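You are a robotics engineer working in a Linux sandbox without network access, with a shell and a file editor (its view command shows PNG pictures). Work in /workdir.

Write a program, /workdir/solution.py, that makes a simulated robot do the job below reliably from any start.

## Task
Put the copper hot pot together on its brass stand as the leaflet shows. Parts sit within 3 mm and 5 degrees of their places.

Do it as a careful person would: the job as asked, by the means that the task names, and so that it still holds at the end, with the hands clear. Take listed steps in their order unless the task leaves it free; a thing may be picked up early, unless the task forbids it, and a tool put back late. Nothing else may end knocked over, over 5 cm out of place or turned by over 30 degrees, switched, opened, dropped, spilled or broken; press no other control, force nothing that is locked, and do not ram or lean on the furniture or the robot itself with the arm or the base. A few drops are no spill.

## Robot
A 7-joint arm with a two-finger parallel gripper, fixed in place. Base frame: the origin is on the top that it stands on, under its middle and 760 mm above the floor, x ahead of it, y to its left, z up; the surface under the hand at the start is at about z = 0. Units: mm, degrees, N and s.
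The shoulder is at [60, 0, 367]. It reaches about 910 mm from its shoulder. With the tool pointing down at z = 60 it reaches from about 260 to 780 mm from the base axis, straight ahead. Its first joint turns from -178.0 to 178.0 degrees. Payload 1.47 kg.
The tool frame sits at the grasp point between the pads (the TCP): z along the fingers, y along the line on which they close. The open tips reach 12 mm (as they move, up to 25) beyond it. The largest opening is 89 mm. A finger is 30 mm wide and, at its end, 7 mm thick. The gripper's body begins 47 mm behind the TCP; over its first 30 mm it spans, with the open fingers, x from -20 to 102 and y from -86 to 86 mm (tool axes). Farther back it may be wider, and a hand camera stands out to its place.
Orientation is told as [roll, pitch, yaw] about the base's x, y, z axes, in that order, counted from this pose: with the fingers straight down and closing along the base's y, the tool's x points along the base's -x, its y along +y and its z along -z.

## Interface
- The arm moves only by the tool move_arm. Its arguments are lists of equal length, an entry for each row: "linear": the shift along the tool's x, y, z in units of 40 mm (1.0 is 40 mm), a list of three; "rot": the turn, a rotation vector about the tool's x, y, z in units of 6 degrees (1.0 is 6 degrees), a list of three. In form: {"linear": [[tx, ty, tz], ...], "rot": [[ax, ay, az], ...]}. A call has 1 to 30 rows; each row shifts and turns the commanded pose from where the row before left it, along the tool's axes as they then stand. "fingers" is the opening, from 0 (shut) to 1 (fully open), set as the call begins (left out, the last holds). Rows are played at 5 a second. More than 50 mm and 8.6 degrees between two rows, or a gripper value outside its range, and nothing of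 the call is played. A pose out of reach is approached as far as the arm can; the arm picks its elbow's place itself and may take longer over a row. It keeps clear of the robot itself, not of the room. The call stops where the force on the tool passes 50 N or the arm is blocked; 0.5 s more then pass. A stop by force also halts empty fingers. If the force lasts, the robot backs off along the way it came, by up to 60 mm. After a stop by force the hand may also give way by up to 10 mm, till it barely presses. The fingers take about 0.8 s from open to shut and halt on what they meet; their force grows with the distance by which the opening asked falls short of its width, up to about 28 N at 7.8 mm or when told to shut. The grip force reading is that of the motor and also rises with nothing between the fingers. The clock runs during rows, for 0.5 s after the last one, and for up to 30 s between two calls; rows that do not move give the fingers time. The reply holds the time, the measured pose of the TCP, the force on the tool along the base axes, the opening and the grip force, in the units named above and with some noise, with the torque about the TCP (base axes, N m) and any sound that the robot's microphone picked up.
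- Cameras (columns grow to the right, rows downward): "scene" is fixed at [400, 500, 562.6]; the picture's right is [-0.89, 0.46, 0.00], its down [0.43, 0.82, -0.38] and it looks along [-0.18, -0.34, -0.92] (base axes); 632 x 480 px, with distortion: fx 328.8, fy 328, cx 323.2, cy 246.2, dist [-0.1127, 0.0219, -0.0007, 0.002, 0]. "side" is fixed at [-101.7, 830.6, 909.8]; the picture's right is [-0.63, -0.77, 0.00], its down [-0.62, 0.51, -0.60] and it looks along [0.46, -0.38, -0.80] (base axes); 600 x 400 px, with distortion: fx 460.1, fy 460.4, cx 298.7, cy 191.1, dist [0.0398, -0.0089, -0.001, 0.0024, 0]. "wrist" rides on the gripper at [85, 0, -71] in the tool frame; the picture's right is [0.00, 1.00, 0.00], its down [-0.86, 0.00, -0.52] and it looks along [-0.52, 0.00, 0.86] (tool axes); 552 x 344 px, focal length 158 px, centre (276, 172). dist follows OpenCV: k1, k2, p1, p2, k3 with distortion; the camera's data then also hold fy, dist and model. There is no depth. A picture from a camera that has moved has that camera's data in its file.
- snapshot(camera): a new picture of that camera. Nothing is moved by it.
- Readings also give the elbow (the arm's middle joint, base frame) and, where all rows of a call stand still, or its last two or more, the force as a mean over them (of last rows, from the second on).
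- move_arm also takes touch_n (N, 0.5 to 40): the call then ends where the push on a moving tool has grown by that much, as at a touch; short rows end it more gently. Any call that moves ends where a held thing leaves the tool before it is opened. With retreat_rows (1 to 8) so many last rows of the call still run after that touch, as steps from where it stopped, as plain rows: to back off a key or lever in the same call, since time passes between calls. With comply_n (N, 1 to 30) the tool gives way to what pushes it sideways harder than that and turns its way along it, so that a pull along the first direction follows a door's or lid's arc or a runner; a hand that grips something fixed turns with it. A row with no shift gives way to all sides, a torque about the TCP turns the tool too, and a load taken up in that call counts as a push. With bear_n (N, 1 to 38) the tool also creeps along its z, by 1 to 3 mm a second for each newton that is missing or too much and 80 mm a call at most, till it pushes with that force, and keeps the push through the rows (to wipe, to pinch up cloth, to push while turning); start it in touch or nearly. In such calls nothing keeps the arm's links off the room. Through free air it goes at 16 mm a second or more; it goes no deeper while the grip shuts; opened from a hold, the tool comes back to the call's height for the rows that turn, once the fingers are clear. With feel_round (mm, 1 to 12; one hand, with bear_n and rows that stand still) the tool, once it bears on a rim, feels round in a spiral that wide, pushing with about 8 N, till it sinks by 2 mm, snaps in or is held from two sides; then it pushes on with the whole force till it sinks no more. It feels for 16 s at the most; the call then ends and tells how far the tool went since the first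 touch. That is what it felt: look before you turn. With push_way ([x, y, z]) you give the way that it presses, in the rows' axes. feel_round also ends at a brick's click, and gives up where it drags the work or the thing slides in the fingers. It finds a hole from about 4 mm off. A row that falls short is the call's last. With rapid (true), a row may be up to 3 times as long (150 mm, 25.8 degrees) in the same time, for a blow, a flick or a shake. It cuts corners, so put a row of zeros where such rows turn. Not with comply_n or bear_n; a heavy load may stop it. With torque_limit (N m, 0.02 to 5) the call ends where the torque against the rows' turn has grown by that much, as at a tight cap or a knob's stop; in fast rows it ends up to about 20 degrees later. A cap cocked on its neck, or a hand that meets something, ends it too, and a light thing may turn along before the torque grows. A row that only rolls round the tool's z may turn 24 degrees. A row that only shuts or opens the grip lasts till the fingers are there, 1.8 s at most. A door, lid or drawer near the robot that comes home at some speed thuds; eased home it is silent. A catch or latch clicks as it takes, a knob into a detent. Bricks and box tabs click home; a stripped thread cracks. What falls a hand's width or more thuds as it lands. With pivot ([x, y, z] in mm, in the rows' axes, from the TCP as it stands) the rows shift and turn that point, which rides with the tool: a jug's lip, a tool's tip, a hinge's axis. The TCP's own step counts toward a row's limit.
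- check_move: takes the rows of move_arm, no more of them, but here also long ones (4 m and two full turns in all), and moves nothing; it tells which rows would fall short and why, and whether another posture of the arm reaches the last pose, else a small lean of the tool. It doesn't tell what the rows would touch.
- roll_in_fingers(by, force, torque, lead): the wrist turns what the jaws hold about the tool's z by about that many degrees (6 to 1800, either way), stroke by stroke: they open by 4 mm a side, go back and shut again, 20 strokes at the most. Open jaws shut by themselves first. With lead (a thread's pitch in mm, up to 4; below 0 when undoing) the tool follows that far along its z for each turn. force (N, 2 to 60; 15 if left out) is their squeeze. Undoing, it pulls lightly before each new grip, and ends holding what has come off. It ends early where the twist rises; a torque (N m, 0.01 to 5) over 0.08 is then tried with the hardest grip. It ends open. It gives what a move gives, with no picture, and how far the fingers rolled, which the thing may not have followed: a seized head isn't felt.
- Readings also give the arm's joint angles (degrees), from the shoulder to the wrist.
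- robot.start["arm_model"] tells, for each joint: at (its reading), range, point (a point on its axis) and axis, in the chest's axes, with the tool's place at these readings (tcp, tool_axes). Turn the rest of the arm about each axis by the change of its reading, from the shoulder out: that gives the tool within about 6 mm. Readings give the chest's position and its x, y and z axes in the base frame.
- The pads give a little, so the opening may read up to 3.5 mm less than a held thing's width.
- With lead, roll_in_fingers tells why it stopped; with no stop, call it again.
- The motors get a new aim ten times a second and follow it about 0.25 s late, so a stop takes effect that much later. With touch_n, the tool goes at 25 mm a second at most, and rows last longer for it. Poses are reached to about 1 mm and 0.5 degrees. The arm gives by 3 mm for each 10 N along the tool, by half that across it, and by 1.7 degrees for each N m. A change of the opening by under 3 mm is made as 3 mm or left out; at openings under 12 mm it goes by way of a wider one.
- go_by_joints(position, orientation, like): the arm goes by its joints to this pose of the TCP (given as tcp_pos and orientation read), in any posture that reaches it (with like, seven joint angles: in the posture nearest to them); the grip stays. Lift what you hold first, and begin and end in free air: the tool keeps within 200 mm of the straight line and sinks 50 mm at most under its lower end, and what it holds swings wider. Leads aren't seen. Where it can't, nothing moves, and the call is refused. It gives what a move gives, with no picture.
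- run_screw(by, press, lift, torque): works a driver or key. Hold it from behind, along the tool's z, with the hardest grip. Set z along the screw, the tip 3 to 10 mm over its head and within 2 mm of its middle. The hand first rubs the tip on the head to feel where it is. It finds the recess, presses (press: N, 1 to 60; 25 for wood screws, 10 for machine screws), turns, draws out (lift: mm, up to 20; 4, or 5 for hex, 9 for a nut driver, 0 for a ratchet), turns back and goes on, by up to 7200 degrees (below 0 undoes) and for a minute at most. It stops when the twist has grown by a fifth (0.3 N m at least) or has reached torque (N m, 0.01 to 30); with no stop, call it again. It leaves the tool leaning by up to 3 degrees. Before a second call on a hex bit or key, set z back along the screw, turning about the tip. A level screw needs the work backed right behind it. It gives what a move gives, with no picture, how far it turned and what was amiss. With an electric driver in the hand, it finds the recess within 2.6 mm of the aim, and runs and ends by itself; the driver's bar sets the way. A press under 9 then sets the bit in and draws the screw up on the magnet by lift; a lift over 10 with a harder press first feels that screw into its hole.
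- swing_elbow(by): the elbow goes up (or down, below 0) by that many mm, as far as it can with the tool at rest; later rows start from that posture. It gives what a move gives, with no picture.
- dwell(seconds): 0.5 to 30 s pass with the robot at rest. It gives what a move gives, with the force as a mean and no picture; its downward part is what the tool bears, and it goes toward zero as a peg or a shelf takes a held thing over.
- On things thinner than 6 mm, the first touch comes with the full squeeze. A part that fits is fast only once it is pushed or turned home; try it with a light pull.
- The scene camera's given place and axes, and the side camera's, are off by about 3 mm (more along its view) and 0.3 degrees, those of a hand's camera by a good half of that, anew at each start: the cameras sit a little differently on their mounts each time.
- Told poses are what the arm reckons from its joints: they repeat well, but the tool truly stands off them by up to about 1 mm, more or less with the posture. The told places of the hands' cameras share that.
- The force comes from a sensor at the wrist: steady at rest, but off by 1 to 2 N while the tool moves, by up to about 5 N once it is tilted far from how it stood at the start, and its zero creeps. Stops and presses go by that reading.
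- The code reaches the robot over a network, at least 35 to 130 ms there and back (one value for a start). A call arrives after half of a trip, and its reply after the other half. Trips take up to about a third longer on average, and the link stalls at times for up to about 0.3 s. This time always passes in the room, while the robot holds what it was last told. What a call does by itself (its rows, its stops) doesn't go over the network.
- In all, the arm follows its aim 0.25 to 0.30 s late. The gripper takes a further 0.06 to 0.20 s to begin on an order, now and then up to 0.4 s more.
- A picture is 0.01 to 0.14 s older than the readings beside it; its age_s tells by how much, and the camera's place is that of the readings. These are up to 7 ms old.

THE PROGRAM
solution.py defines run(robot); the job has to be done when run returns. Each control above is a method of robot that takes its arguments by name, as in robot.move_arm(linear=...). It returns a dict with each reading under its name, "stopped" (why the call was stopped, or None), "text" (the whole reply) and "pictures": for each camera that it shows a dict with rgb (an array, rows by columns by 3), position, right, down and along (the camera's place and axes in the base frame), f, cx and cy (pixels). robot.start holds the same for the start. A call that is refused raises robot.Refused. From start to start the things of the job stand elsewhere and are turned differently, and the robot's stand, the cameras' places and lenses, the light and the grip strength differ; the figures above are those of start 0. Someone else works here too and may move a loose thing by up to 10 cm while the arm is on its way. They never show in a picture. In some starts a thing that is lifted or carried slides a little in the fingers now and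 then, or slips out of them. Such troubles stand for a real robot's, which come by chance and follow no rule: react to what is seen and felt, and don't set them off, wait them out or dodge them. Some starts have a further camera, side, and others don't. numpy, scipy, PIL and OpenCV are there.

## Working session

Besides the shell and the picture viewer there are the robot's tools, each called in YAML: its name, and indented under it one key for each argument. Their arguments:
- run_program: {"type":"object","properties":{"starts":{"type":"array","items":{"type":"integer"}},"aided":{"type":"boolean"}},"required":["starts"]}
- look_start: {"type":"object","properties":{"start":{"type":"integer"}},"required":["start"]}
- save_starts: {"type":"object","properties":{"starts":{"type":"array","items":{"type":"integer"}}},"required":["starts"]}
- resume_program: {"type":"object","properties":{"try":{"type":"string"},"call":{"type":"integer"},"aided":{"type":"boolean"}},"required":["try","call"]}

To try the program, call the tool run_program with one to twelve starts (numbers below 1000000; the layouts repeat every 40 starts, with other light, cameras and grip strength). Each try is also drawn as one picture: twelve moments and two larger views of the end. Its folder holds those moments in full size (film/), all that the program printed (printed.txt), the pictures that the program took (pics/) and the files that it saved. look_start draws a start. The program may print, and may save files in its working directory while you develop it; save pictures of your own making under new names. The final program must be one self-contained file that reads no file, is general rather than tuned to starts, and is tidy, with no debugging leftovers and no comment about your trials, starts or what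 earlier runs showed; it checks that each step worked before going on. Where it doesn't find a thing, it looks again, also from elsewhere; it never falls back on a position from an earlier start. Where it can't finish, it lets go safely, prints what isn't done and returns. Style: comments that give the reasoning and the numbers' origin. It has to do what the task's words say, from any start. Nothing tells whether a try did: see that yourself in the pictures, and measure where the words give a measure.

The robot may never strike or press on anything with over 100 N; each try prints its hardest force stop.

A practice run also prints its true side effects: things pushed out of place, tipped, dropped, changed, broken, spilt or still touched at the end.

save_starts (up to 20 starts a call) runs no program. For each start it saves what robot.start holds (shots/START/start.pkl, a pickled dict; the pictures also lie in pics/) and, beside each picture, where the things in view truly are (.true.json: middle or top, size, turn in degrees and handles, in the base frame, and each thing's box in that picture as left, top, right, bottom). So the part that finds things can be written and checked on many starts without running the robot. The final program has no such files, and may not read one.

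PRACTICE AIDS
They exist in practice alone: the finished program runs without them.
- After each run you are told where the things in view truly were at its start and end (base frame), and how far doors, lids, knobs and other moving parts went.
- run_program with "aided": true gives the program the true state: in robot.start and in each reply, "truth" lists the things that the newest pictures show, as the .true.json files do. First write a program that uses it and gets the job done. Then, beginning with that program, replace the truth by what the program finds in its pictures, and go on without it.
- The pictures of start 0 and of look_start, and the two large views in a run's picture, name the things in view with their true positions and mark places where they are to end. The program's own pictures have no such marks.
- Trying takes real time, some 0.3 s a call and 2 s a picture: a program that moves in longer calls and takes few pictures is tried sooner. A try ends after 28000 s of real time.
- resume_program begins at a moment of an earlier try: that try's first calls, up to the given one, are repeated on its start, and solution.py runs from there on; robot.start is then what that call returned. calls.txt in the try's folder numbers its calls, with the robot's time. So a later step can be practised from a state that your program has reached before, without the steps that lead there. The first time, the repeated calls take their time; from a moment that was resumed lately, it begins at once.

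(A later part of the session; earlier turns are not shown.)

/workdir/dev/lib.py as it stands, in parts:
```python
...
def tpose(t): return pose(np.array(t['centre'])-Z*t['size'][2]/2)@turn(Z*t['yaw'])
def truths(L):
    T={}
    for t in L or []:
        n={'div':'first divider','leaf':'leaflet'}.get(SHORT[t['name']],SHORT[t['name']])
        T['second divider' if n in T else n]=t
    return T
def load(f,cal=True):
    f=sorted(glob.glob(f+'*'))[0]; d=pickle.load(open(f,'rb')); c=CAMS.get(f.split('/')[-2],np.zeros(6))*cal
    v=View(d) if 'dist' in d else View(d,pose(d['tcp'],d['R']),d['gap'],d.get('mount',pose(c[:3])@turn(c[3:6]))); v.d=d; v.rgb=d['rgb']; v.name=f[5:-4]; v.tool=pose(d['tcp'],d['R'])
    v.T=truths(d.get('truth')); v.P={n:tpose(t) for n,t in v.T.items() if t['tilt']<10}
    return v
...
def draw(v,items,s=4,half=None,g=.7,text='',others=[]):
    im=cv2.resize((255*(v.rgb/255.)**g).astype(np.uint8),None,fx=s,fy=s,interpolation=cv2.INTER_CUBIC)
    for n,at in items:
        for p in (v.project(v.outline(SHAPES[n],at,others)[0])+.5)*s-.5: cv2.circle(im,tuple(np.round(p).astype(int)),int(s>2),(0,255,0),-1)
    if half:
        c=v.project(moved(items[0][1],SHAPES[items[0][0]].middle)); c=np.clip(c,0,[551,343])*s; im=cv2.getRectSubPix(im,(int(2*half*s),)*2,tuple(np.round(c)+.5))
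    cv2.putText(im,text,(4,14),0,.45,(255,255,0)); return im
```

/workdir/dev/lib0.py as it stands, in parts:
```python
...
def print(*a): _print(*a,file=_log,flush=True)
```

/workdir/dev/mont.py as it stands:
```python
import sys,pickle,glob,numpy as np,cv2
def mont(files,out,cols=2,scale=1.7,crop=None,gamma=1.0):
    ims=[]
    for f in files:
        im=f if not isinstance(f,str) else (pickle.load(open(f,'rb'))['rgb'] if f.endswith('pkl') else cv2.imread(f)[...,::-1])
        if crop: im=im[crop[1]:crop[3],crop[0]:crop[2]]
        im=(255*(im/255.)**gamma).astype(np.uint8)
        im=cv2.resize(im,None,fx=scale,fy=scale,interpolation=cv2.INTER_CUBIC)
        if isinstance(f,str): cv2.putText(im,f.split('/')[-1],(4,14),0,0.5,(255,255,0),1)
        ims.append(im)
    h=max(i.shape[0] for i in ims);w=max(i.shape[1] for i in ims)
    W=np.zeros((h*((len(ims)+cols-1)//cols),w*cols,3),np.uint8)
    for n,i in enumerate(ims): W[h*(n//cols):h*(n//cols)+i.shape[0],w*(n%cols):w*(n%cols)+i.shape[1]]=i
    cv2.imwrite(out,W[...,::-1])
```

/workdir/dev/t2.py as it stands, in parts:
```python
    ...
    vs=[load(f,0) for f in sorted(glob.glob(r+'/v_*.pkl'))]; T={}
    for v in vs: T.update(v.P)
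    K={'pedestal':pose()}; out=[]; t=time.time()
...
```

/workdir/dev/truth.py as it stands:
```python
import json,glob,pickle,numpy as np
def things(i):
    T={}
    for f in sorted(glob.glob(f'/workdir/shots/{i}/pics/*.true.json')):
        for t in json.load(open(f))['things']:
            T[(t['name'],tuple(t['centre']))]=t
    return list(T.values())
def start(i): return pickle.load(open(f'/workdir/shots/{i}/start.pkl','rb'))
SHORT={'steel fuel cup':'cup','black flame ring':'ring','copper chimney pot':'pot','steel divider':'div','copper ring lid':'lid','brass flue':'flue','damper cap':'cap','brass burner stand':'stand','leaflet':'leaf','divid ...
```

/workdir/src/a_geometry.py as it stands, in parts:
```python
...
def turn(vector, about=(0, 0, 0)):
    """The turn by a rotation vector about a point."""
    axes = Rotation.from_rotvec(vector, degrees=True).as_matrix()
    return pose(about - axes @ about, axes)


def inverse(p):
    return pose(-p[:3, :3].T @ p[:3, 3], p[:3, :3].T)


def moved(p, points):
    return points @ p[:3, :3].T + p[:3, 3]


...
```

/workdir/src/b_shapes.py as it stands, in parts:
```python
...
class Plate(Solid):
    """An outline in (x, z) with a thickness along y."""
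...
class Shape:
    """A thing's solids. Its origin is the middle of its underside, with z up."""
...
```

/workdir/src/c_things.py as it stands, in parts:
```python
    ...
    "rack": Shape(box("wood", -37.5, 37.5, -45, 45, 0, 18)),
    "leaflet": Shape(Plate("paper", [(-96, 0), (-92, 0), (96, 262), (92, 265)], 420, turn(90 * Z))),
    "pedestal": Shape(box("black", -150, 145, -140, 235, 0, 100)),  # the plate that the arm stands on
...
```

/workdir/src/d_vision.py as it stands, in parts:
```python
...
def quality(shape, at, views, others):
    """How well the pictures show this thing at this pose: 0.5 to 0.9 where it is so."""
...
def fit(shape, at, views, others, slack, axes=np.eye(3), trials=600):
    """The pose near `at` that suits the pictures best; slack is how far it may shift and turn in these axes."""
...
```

View /workdir/start0/pics/000_scene.png

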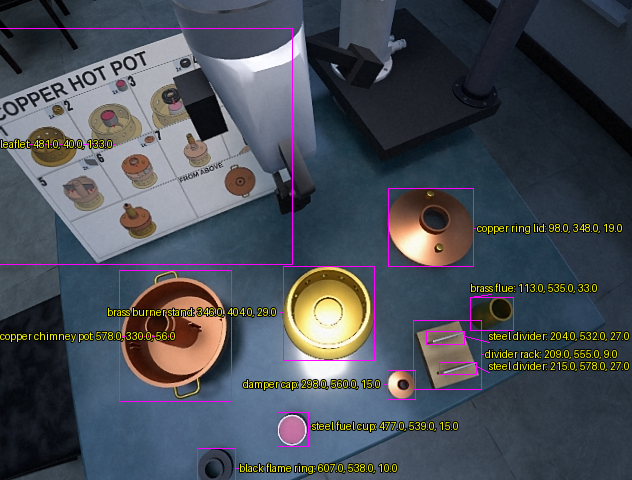

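View /workdir/start0/pics/000_side.png

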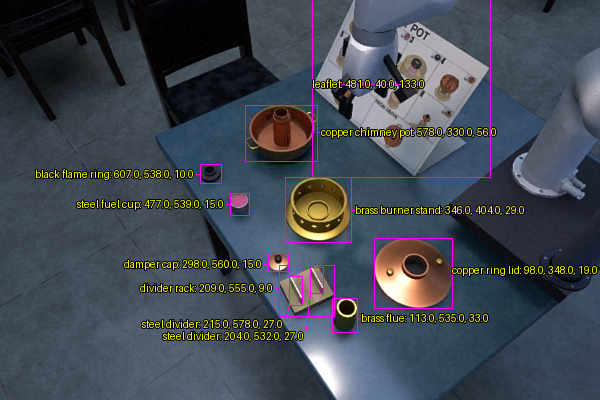

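```bash
cd /workdir && cat dev/log.txt | tail -50; cat dev/e5.py | head -150; ls runs/013_start1 runs/010_start3 | head -120; cat shots/0/pics/*scene*.true.json | head -60
```

```text
def run(robot):
    a=Arm2(robot); T=a.T; rng=np.random.default_rng(int(abs(a.p[0])*10))
    AZ=lambda c:np.degrees(np.arctan2(c[1],c[0]-60))
    a.go([a.p[0],a.p[1],400])
    c=T['cap']['centre']; a.J([c[0],c[1],380],hand(AZ(c)))
    for n,g,w,ztip in (('cap',40,16,14),('flue',64,41,14),('cup',64,44,14)):
      c=np.array(T[n]['centre']); a.J([c[0],c[1],200],hand(AZ(c)))
      for k in range(4 if n!='cup' else 2):
        a.shot(n); t=T[n]; c=np.array(t['centre'])
        if t['tilt']>5 or c[2]<0: break
        sq=rng.choice([0,w-4]); st=rng.choice([8,25])
        a.go([c[0],c[1],110],hand(AZ(c)),fingers=g/89); z=ztip+tip(w); a.go([c[0],c[1],z]); a.grip(sq); f=a.last['grip_force']
        r=a.go([c[0],c[1],z+200],step=st)
        if not r['stopped']: a.shot(n); s=(a.p[2]-T[n]['centre'][2]-(z-c[2]),T[n]['tilt']); r=a.go([c[0],c[1],z+12],step=25)
        print('RESULT',n,k,'force',f,'step',st,'DROP at %d'%(a.p[2]-z) if r['stopped'] else np.round(s,1))
        if not r['stopped']: a.go([c[0],c[1],z],touch_n=4)
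        a.grip(g); a.go([c[0],c[1],200])
runs/010_start3:
calls.txt
film
film.png
log.txt
pics
printed.txt
solution.py
v_000_survey.pkl
v_001_survey.pkl
v_002_survey.pkl
v_003_stand.pkl
v_004_stand.pkl
v_005_stand.pkl
v_006_stand.pkl
v_007_cup_pre.pkl
v_008_cup_pre.pkl
v_009_cup_near.pkl
v_010_cup_shut.pkl
v_011_cup_up.pkl
v_012_cup_high.pkl
v_013_cup_hover.pkl
v_014_cup_down.pkl
v_015_cup_set.pkl
v_016_ring_pre.pkl
v_017_ring_pre.pkl
v_018_ring_near.pkl
v_019_ring_shut.pkl
v_020_ring_up.pkl
v_021_ring_high.pkl
v_022_ring_hover.pkl
v_023_ring_down.pkl
v_024_ring_set.pkl
v_025_pot_pre.pkl
v_026_pot_pre.pkl
v_027_pot_near.pkl
v_028_pot_shut.pkl
v_029_pot_up.pkl
v_030_pot_high.pkl
v_031_pot_drop.pkl
v_032_drop.pkl
v_033_divider_pre.pkl
v_034_divider_pre.pkl
v_035_divider_near.pkl
v_036_divider_shut.pkl
v_037_divider_up.pkl
v_038_divider_high.pkl
v_039_divider_hover.pkl
v_040_divider_down.pkl
v_041_divider_set.pkl
v_042_divider_pre.pkl
v_043_divider_pre.pkl
v_044_divider_near.pkl
v_045_divider_shut.pkl
v_046_divider_up.pkl
v_047_divider_high.pkl
v_048_divider_hover.pkl
v_049_divider_down.pkl
v_050_divider_set.pkl
v_051_lid_pre.pkl
v_052_lid_pre.pkl
v_053_lid_near.pkl
v_054_lid_shut.pkl
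v_055_lid_up.pkl
v_056_lid_high.pkl
v_057_lid_drop.pkl
v_058_drop.pkl
v_059_flue_pre.pkl
v_060_flue_pre.pkl
v_061_flue_near.pkl
v_062_flue_shut.pkl
v_063_flue_up.pkl
v_064_flue_high.pkl
v_065_flue_hover.pkl
v_066_flue_down.pkl
v_067_flue_set.pkl
v_068_cap_pre.pkl
v_069_cap_pre.pkl
v_070_cap_near.pkl
v_071_cap_shut.pkl
v_072_cap_up.pkl
v_073_cap_high.pkl
v_074_cap_drop.pkl
v_075_drop.pkl

runs/013_start1:
calls.txt
film
film.png
pics
printed.txt
solution.py
v_000_survey.pkl
v_001_survey.pkl
v_002_survey.pkl
v_003_survey.pkl
v_004_scene.pkl
{"time_s": 0.0, "things": [{"name": "steel fuel cup", "centre": [477.0, 539.0, 15.0], "size": [44.0, 44.0, 30.0], "yaw": 91.0, "tilt": 0, "foot_top_z": [0.0, 30.0], "box": [277, 412, 308, 446]}, {"name": "black flame ring", "centre": [607.0, 538.0, 10.0], "size": [52.0, 52.0, 20.0], "yaw": 108.0, "tilt": 0, "foot_top_z": [0.0, 20.0], "box": [197, 448, 235, 488]}, {"name": "copper chimney pot", "centre": [578.0, 330.0, 56.0], "size": [164.0, 207.0, 112.0], "yaw": 172.0, "tilt": 0, "foot_top_z": [0.0, 112.0], "box": [119, 270, 231, 401]}, {"name": "steel divider", "centre": [215.0, 578.0, 27.0], "size": [52.0, 3.0, 41.0], "yaw": -13.0, "tilt": 0, "foot_top_z": [6.0, 47.0], "box": [439, 362, 476, 374]}, {"name": "steel divider", "centre": [204.0, 532.0, 27.0], "size": [52.0, 3.0, 41.0], "yaw": 167.0, "tilt": 0, "foot_top_z": [6.0, 47.0], "box": [426, 331, 464, 344]}, {"name": "copper ring lid", "centre": [98.0, 348.0, 19.0], "size": [164.0, 164.0, 37.0], "yaw": 64.0, "tilt": 0, "foot_top_z": [0.0, 37.0], "box": [388, 188, 473, 266]}, {"name": "brass flue", "centre": [113.0, 535.0, 33.0], "size": [46.0, 46.0, 66.0], "yaw": 174.0, "tilt": 0, "foot_top_z": [0.0, 66.0], "box": [470, 297, 513, 330]}, {"name": "damper cap", "centre": [298.0, 560.0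, 15.0], "size": [42.0, 42.0, 30.0], "yaw": 4.0, "tilt": 0, "foot_top_z": [0.0, 30.0], "box": [387, 370, 415, 399]}, {"name": "brass burner stand", "centre": [346.0, 404.0, 29.0], "size": [156.0, 156.0, 58.0], "yaw": 175.0, "tilt": 0, "foot_top_z": [0.0, 58.0], "box": [283, 266, 374, 360]}, {"name": "leaflet", "centre": [481.0, 40.0, 133.0], "size": [420.0, 193.0, 265.0], "yaw": 177.0, "tilt": 0, "foot_top_z": [0.0, 265.0], "box": [-13, 28, 292, 264]}, {"name": "divider rack", "centre": [209.0, 555.0, 9.0], "size": [75.0, 90.0, 18.0], "yaw": 167.0, "tilt": 0, "foot_top_z": [0.0, 18.0], "box": [413, 320, 481, 389]}]}
```

```bash
cd /workdir && sed -i 's/    for v in vs: T.update(v.P)/    T={n:tpose(t) for n,t in truths(truth.things(int(r.split("start")[1])%40)).items()}\n    for v in vs: T.update(v.P)/' dev/t2.py && timeout 500 python3 dev/t2.py
```

```text
start1 leaflet 36/-0 q0.36(0.36) stand 1 q0.78(0.26) pot 2/-1 q0.65(0.04) lid 1/-0 q0.65(0.09) rack 0/-1 q0.64(0.43) cup 1 q0.74(0.00) flue 1 q0.78(0.12) cap 1 q0.70(0.00) ring 1 q0.60(0.00) 10
start11 leaflet 71/57 q0.30(0.30) stand 1 q0.85(0.39) pot 2/1 q0.77(0.14) lid 3/0 q0.84(0.11) rack 2/0 q0.78(0.50) cup 2 q0.85(0.00) flue 2 q0.83(0.14) cap 3 q0.62(0.00) ring 473 q0.04(0.04) 10
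start12 leaflet 8/-1 q0.46(0.11) stand 1 q0.84(0.33) pot 1/-0 q0.68(0.08) lid 2/-0 q0.88(0.10) rack 1/-1 q0.69(0.49) cup 1 q0.80(0.00) flue 2 q0.80(0.02) cap 2 q0.69(0.00) ring 2 q0.70(0.00) 10
start14 leaflet 14/-10 q0.26(0.26) stand 1 q0.83(0.28) pot 2/-0 q0.73(0.08) lid 1/-0 q0.80(0.08) rack 2/1 q0.71(0.44) cup 3 q0.77(0.00) flue 1 q0.79(0.09) cap 2 q0.55(0.00) ring 2 q0.63(0.00) 11Traceback (most recent call last):
  File "/workdir/dev/t2.py", line 18, in <module>
    wrong=[q for q,p in R if norm((p-T[n])[:3,3])>12 or n=='rack' and abs(wrapped(turn_between(p,T[n])[2],180))>10]
                                     ~^^^
KeyError: 'leaflet'
```

```bash
cd /workdir && ls shots | wc -l; cat > dev/t3.py <<'E'
from lib import *
import truth
ims=[]
for r in sorted(glob.glob('runs/013_*')):
    vs=[load(f,0) for f in sorted(glob.glob(r+'/v_*.pkl'))]
    T={n:tpose(t) for n,t in truths(truth.things(int(r.split("start")[1])%40)).items()}
    for v in vs: T.update(v.P)
    print(r,[('leaflet' in v.T) for v in vs], 'leaflet' in T)
    if r[-2:] in ('t1','11','t2'): ims+=[draw(v,[('leaflet',T['leaflet'])] if 'leaflet' in T else [],1) for v in vs[:4]]
mont(ims[:12],'/tmp/m.png',3,1)
E
python3 dev/t3.py
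```

```text
40
runs/013_start1 [True, True, False, False, False] True
runs/013_start11 [False, False, False, False, False] True
runs/013_start12 [False, False, True, True, True] True
runs/013_start14 [True, False, False, False, False] True
runs/013_start2 [False, False, False, False, False] False
runs/013_start4 [True, True, True, False, False] True
runs/013_start7 [False, True, True, False, False] True
runs/013_start8 [True, False, False, False, False] True
```

View /tmp/m.png

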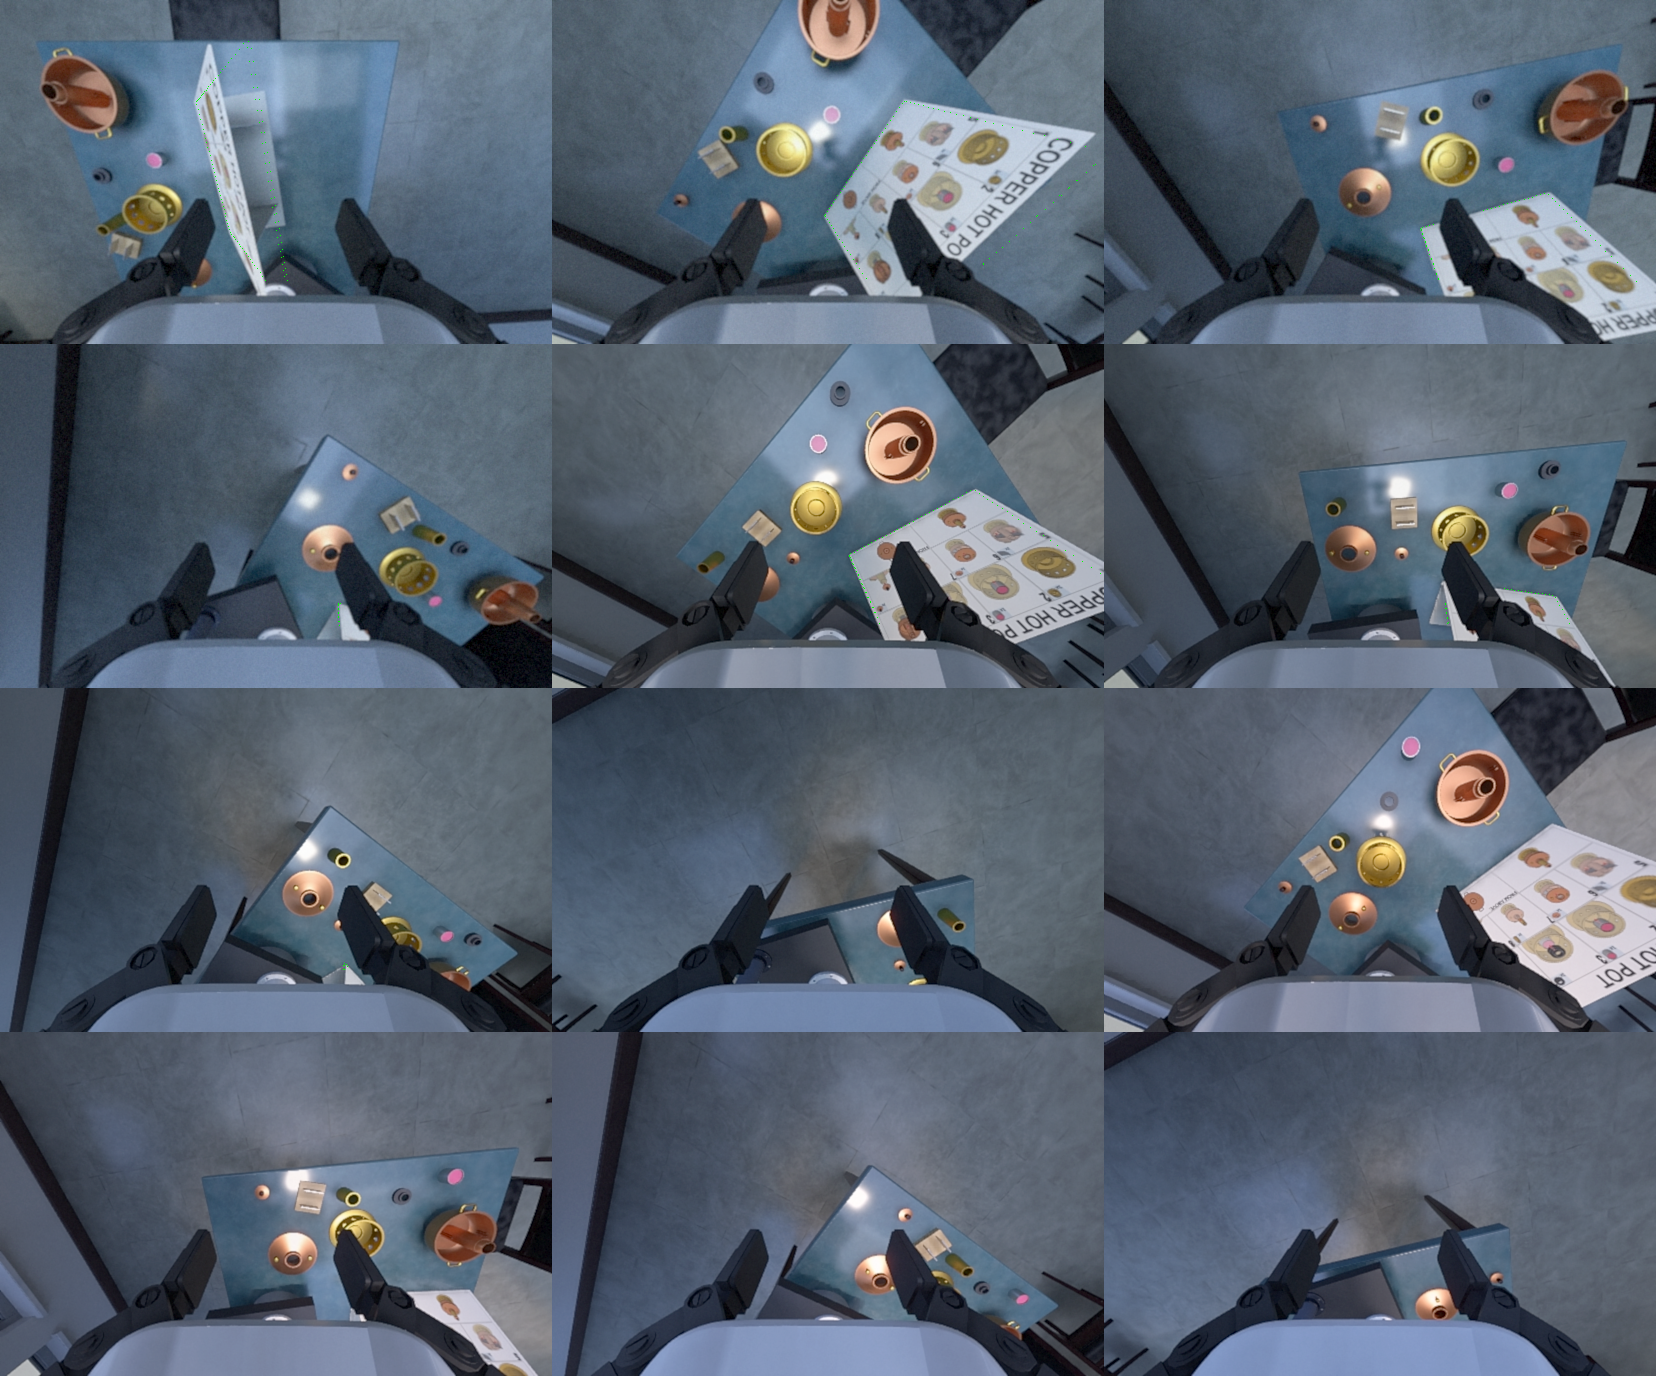

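```bash
cd /workdir && cat > dev/t3.py <<'E'
from lib import *
import truth
D=[]
for r in sorted(glob.glob('runs/013_*')):
    vs=[load(f,0) for f in sorted(glob.glob(r+'/v_*.pkl'))]
    T={n:tpose(t) for n,t in truths(truth.things(int(r.split("start")[1])%40)).items()}
    for v in vs: T.update(v.P)
    if 'leaflet' in T: D.append((vs,T['leaflet']))
for top in (-30,-15,0,10,20,30,45,60):
    sh=Shape(Plate("paper", [(-96, 1), (-93, 0), (top+3, 264), (top, 265)], 420, turn(90 * Z)))
    q=[]
    for vs,at in D[:4]:
        p=fit(sh,at,vs,[],(4,4,0,5,0,1),axes=at[:3,:3]); d=inverse(at)@p
        q.append((quality(sh,p,vs,[]),*moved(d,np.array([0,top,265]))[1:2],*moved(d,np.array([0,-96,0]))[:2]))
    print(top,np.array(q).round(1).tolist())
E
python3 dev/t3.py
```

```text
-30 [[0.3, -23.3, 3.4, -99.4], [0.5, -21.3, -2.7, -97.2], [0.4, -19.1, -0.6, -97.9], [0.5, -20.4, 0.7, -95.4]]
-15 [[0.3, -21.1, 2.8, -94.9], [0.6, 3.6, -2.4, -100.3], [0.4, -15.8, -1.1, -94.0], [0.5, -18.0, 0.7, -95.2]]
0 [[0.4, 15.6, 3.0, -100.4], [0.6, 5.1, -1.2, -96.2], [0.4, -13.6, -1.5, -90.1], [0.5, -4.3, 1.2, -95.1]]
10 [[0.4, 18.6, 2.4, -99.0], [0.6, 4.7, -1.3, -93.4], [0.4, 20.5, 0.4, -98.3], [0.5, 19.7, 0.8, -95.4]]
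20 [[0.5, 38.7, 0.7, -98.8], [0.6, 3.1, -0.9, -90.6], [0.6, 38.0, -0.0, -97.9], [0.6, 29.9, 0.9, -95.5]]
30 [[0.5, 42.3, 0.5, -99.0], [0.7, 47.9, 1.3, -100.3], [0.8, 43.0, -0.8, -96.3], [0.6, 29.9, 1.0, -95.7]]
45 [[0.7, 55.3, -2.2, -99.1], [0.9, 63.6, 0.7, -100.5], [0.9, 53.2, -1.8, -97.6], [0.9, 57.4, 1.1, -95.9]]
60 [[0.7, 55.1, -3.9, -98.8], [0.9, 53.2, 1.8, -93.5], [0.9, 55.2, -1.9, -99.0], [0.9, 55.7, 1.0, -96.1]]
```

```bash
cd /workdir && sed -i 's/\[(-96, 0), (-92, 0), (96, 262), (92, 265)\]/[(-97, 1), (-94, 0), (58, 264), (55, 265)]/' src/c_things.py && sed -i 's/        wrong=/        T.setdefault(n,K[n])\n        wrong=/' dev/t2.py && timeout 500 python3 dev/t2.py
```

```text
start1 leaflet 5/-0 q0.74(0.12) stand 1 q0.78(0.26) pot 2/-1 q0.65(0.04) lid 1/-0 q0.65(0.09) rack 0/-1 q0.64(0.43) cup 1 q0.74(0.00) flue 1 q0.78(0.12) cap 1 q0.70(0.00) ring 1 q0.60(0.00) 10
start11 leaflet 46/43 q0.20(0.20) stand 1 q0.85(0.39) pot 2/1 q0.77(0.14) lid 3/0 q0.84(0.11) rack 2/0 q0.78(0.50) cup 2 q0.85(0.00) flue 2 q0.83(0.14) cap 3 q0.62(0.27) ring 473 q0.04(0.04) 11
start12 leaflet 2/1 q0.90(0.17) stand 1 q0.84(0.33) pot 1/-0 q0.68(0.08) lid 2/-0 q0.88(0.10) rack 1/-1 q0.69(0.49) cup 1 q0.80(0.00) flue 2 q0.80(0.02) cap 2 q0.69(0.00) ring 2 q0.70(0.00) 11
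start14 leaflet 2/0 q0.90(0.20) stand 1 q0.83(0.28) pot 2/-0 q0.73(0.08) lid 1/-0 q0.80(0.08) rack 2/1 q0.71(0.44) cup 3 q0.77(0.00) flue 1 q0.79(0.09) cap 2 q0.55(0.00) ring 2 q0.63(0.00) 11
start2 leaflet 0/0 q0.13(0.09) stand 2 q0.82(0.38) pot 2/0 q0.75(0.14) lid 1/0 q0.81(0.09) rack 2/0 q0.76(0.45) cup 1 q0.84(0.00) flue 2 q0.81(0.01) cap 2 q0.59(0.00) ring 3 q0.69(0.07) 11
start4 leaflet 2/-0 q0.72(0.29) stand 1 q0.85(0.38) pot 2/-1 q0.75(0.16) lid 2/1 q0.85(0.13) rack 2/-1 q0.74(0.48) cup 1 q0.81(0.00) flue 3 q0.83(0.18) cap 0 q0.57(0.00) ring 2 q0.76(0.00) 11
start7 leaflet 72/-1 q0.41(0.41) stand 2 q0.83(0.35) pot 1/1 q0.68(0.19) lid 2/-0 q0.84(0.15) rack 2/0 q0.71(0.28) cup 2 q0.78(0.00) flue 3 q0.79(0.13) cap 3 q0.70(0.00) ring 2 q0.67(0.06) 14
start8 leaflet 68/60 q0.11(0.11) stand 3 q0.82(0.44) pot 2/0 q0.55(0.12) lid 2/0 q0.79(0.11) rack 2/-1 q0.51(0.36) cup 3 q0.67(0.00) flue 2 q0.65(0.01) cap 2 q0.49(0.00) ring 3 q0.68(0.23) 9
```

```bash
cd /workdir && cat > dev/t3.py <<'E'
from lib import *
ims=[]
for s in 11,2,7,8:
    vs=[load(f,0) for f in sorted(glob.glob(f'runs/013_start{s}/v_*.pkl'))]
    ims+=[draw(v,[],1) for v in vs]
    ims+=[(255*np.dstack([v.colours[...,5],v.colours[...,4],v.colours[...,4]])*v.open[...,None]).astype(np.uint8) for v in vs]
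ims=[cv2.resize(i,(552,344)) for i in ims]
mont(ims,'/tmp/m.png',5,.6)
E
python3 dev/t3.py
```

```text
(no output)
```

View /tmp/m.png

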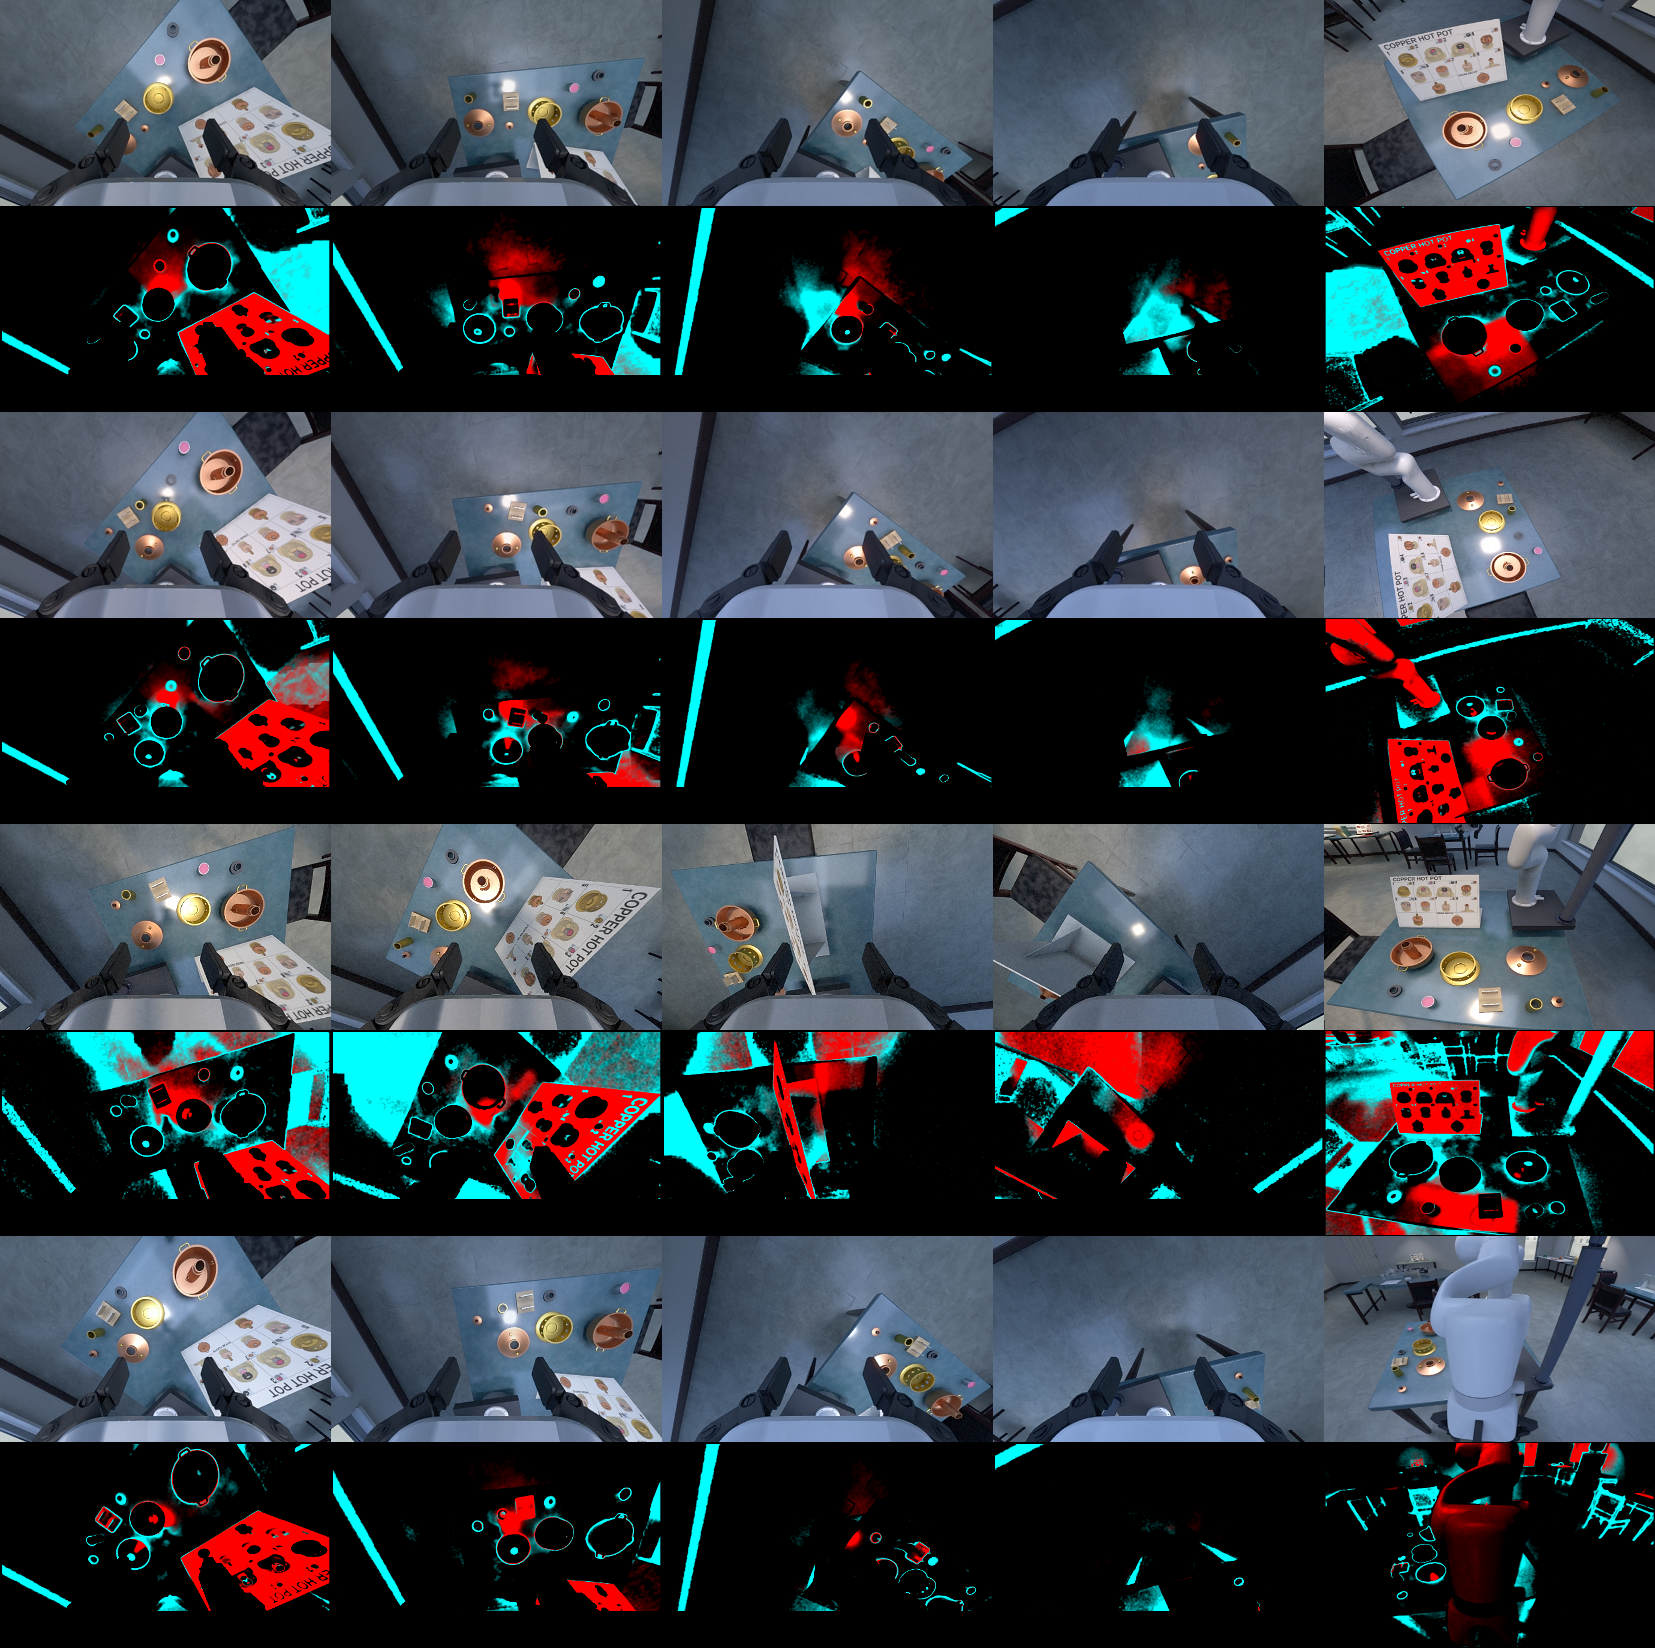

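```bash
cd /workdir && for r in runs/00[4-9]* runs/01[0-2]*; do echo "$r: $(ls $r | grep -E '_[a-z]+_drop' | tr '\n' ' ') $(grep -h -c 'left the tool' $r/printed.txt $r/log.txt 2>/dev/null| tr '\n' ' ')"; done; grep -h RESULT runs/011*/printed.txt | head -70; head -c 600 runs/010_start3/calls.txt
```

```text
runs/004_start0:  0 
runs/005_start9:  2 
runs/006_start49:  0 
runs/007_start9:  0 
runs/008_start9:  0 1 
runs/009_start9:  0 2 
runs/010_start13: v_067_flue_drop.pkl  0 1 
runs/010_start24: v_076_cap_drop.pkl  0 1 
runs/010_start27: v_076_cap_drop.pkl  0 1 
runs/010_start3: v_031_pot_drop.pkl v_057_lid_drop.pkl v_074_cap_drop.pkl  0 3 
runs/011_start10:  0 4 
runs/011_start24:  0 1 
runs/011_start27:  0 1 
runs/011_start3:  0 0 
runs/011_start5:  0 0 
runs/011_start6:  0 0 
runs/012_start9:  0 0 
1 1.6 s move_arm
2 5.1 s go_by_joints
3 6.1 s move_arm
4 6.1 s snapshot
5 7.8 s go_by_joints
6 8.8 s move_arm
7 8.8 s snapshot
8 10.1 s go_by_joints
9 11.1 s move_arm
10 11.2 s snapshot
11 14.1 s go_by_joints
12 15.1 s move_arm
13 15.2 s snapshot
14 20.3 s go_by_joints
15 21.3 s move_arm
16 21.3 s snapshot
17 24.3 s go_by_joints
18 25.3 s move_arm
19 25.3 s snapshot
20 26.3 s go_by_joints
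21 27.3 s move_arm
22 27.3 s snapshot
23 28.4 s dwell
24 29.4 s dwell
25 30.5 s dwell
26 31.5 s move_arm
27 32.5 s move_arm
28 33.5 s move_arm
29 34.5 s move_arm
30 35.5 s move_arm
31 36.5 s move_arm
32 38.3 
```

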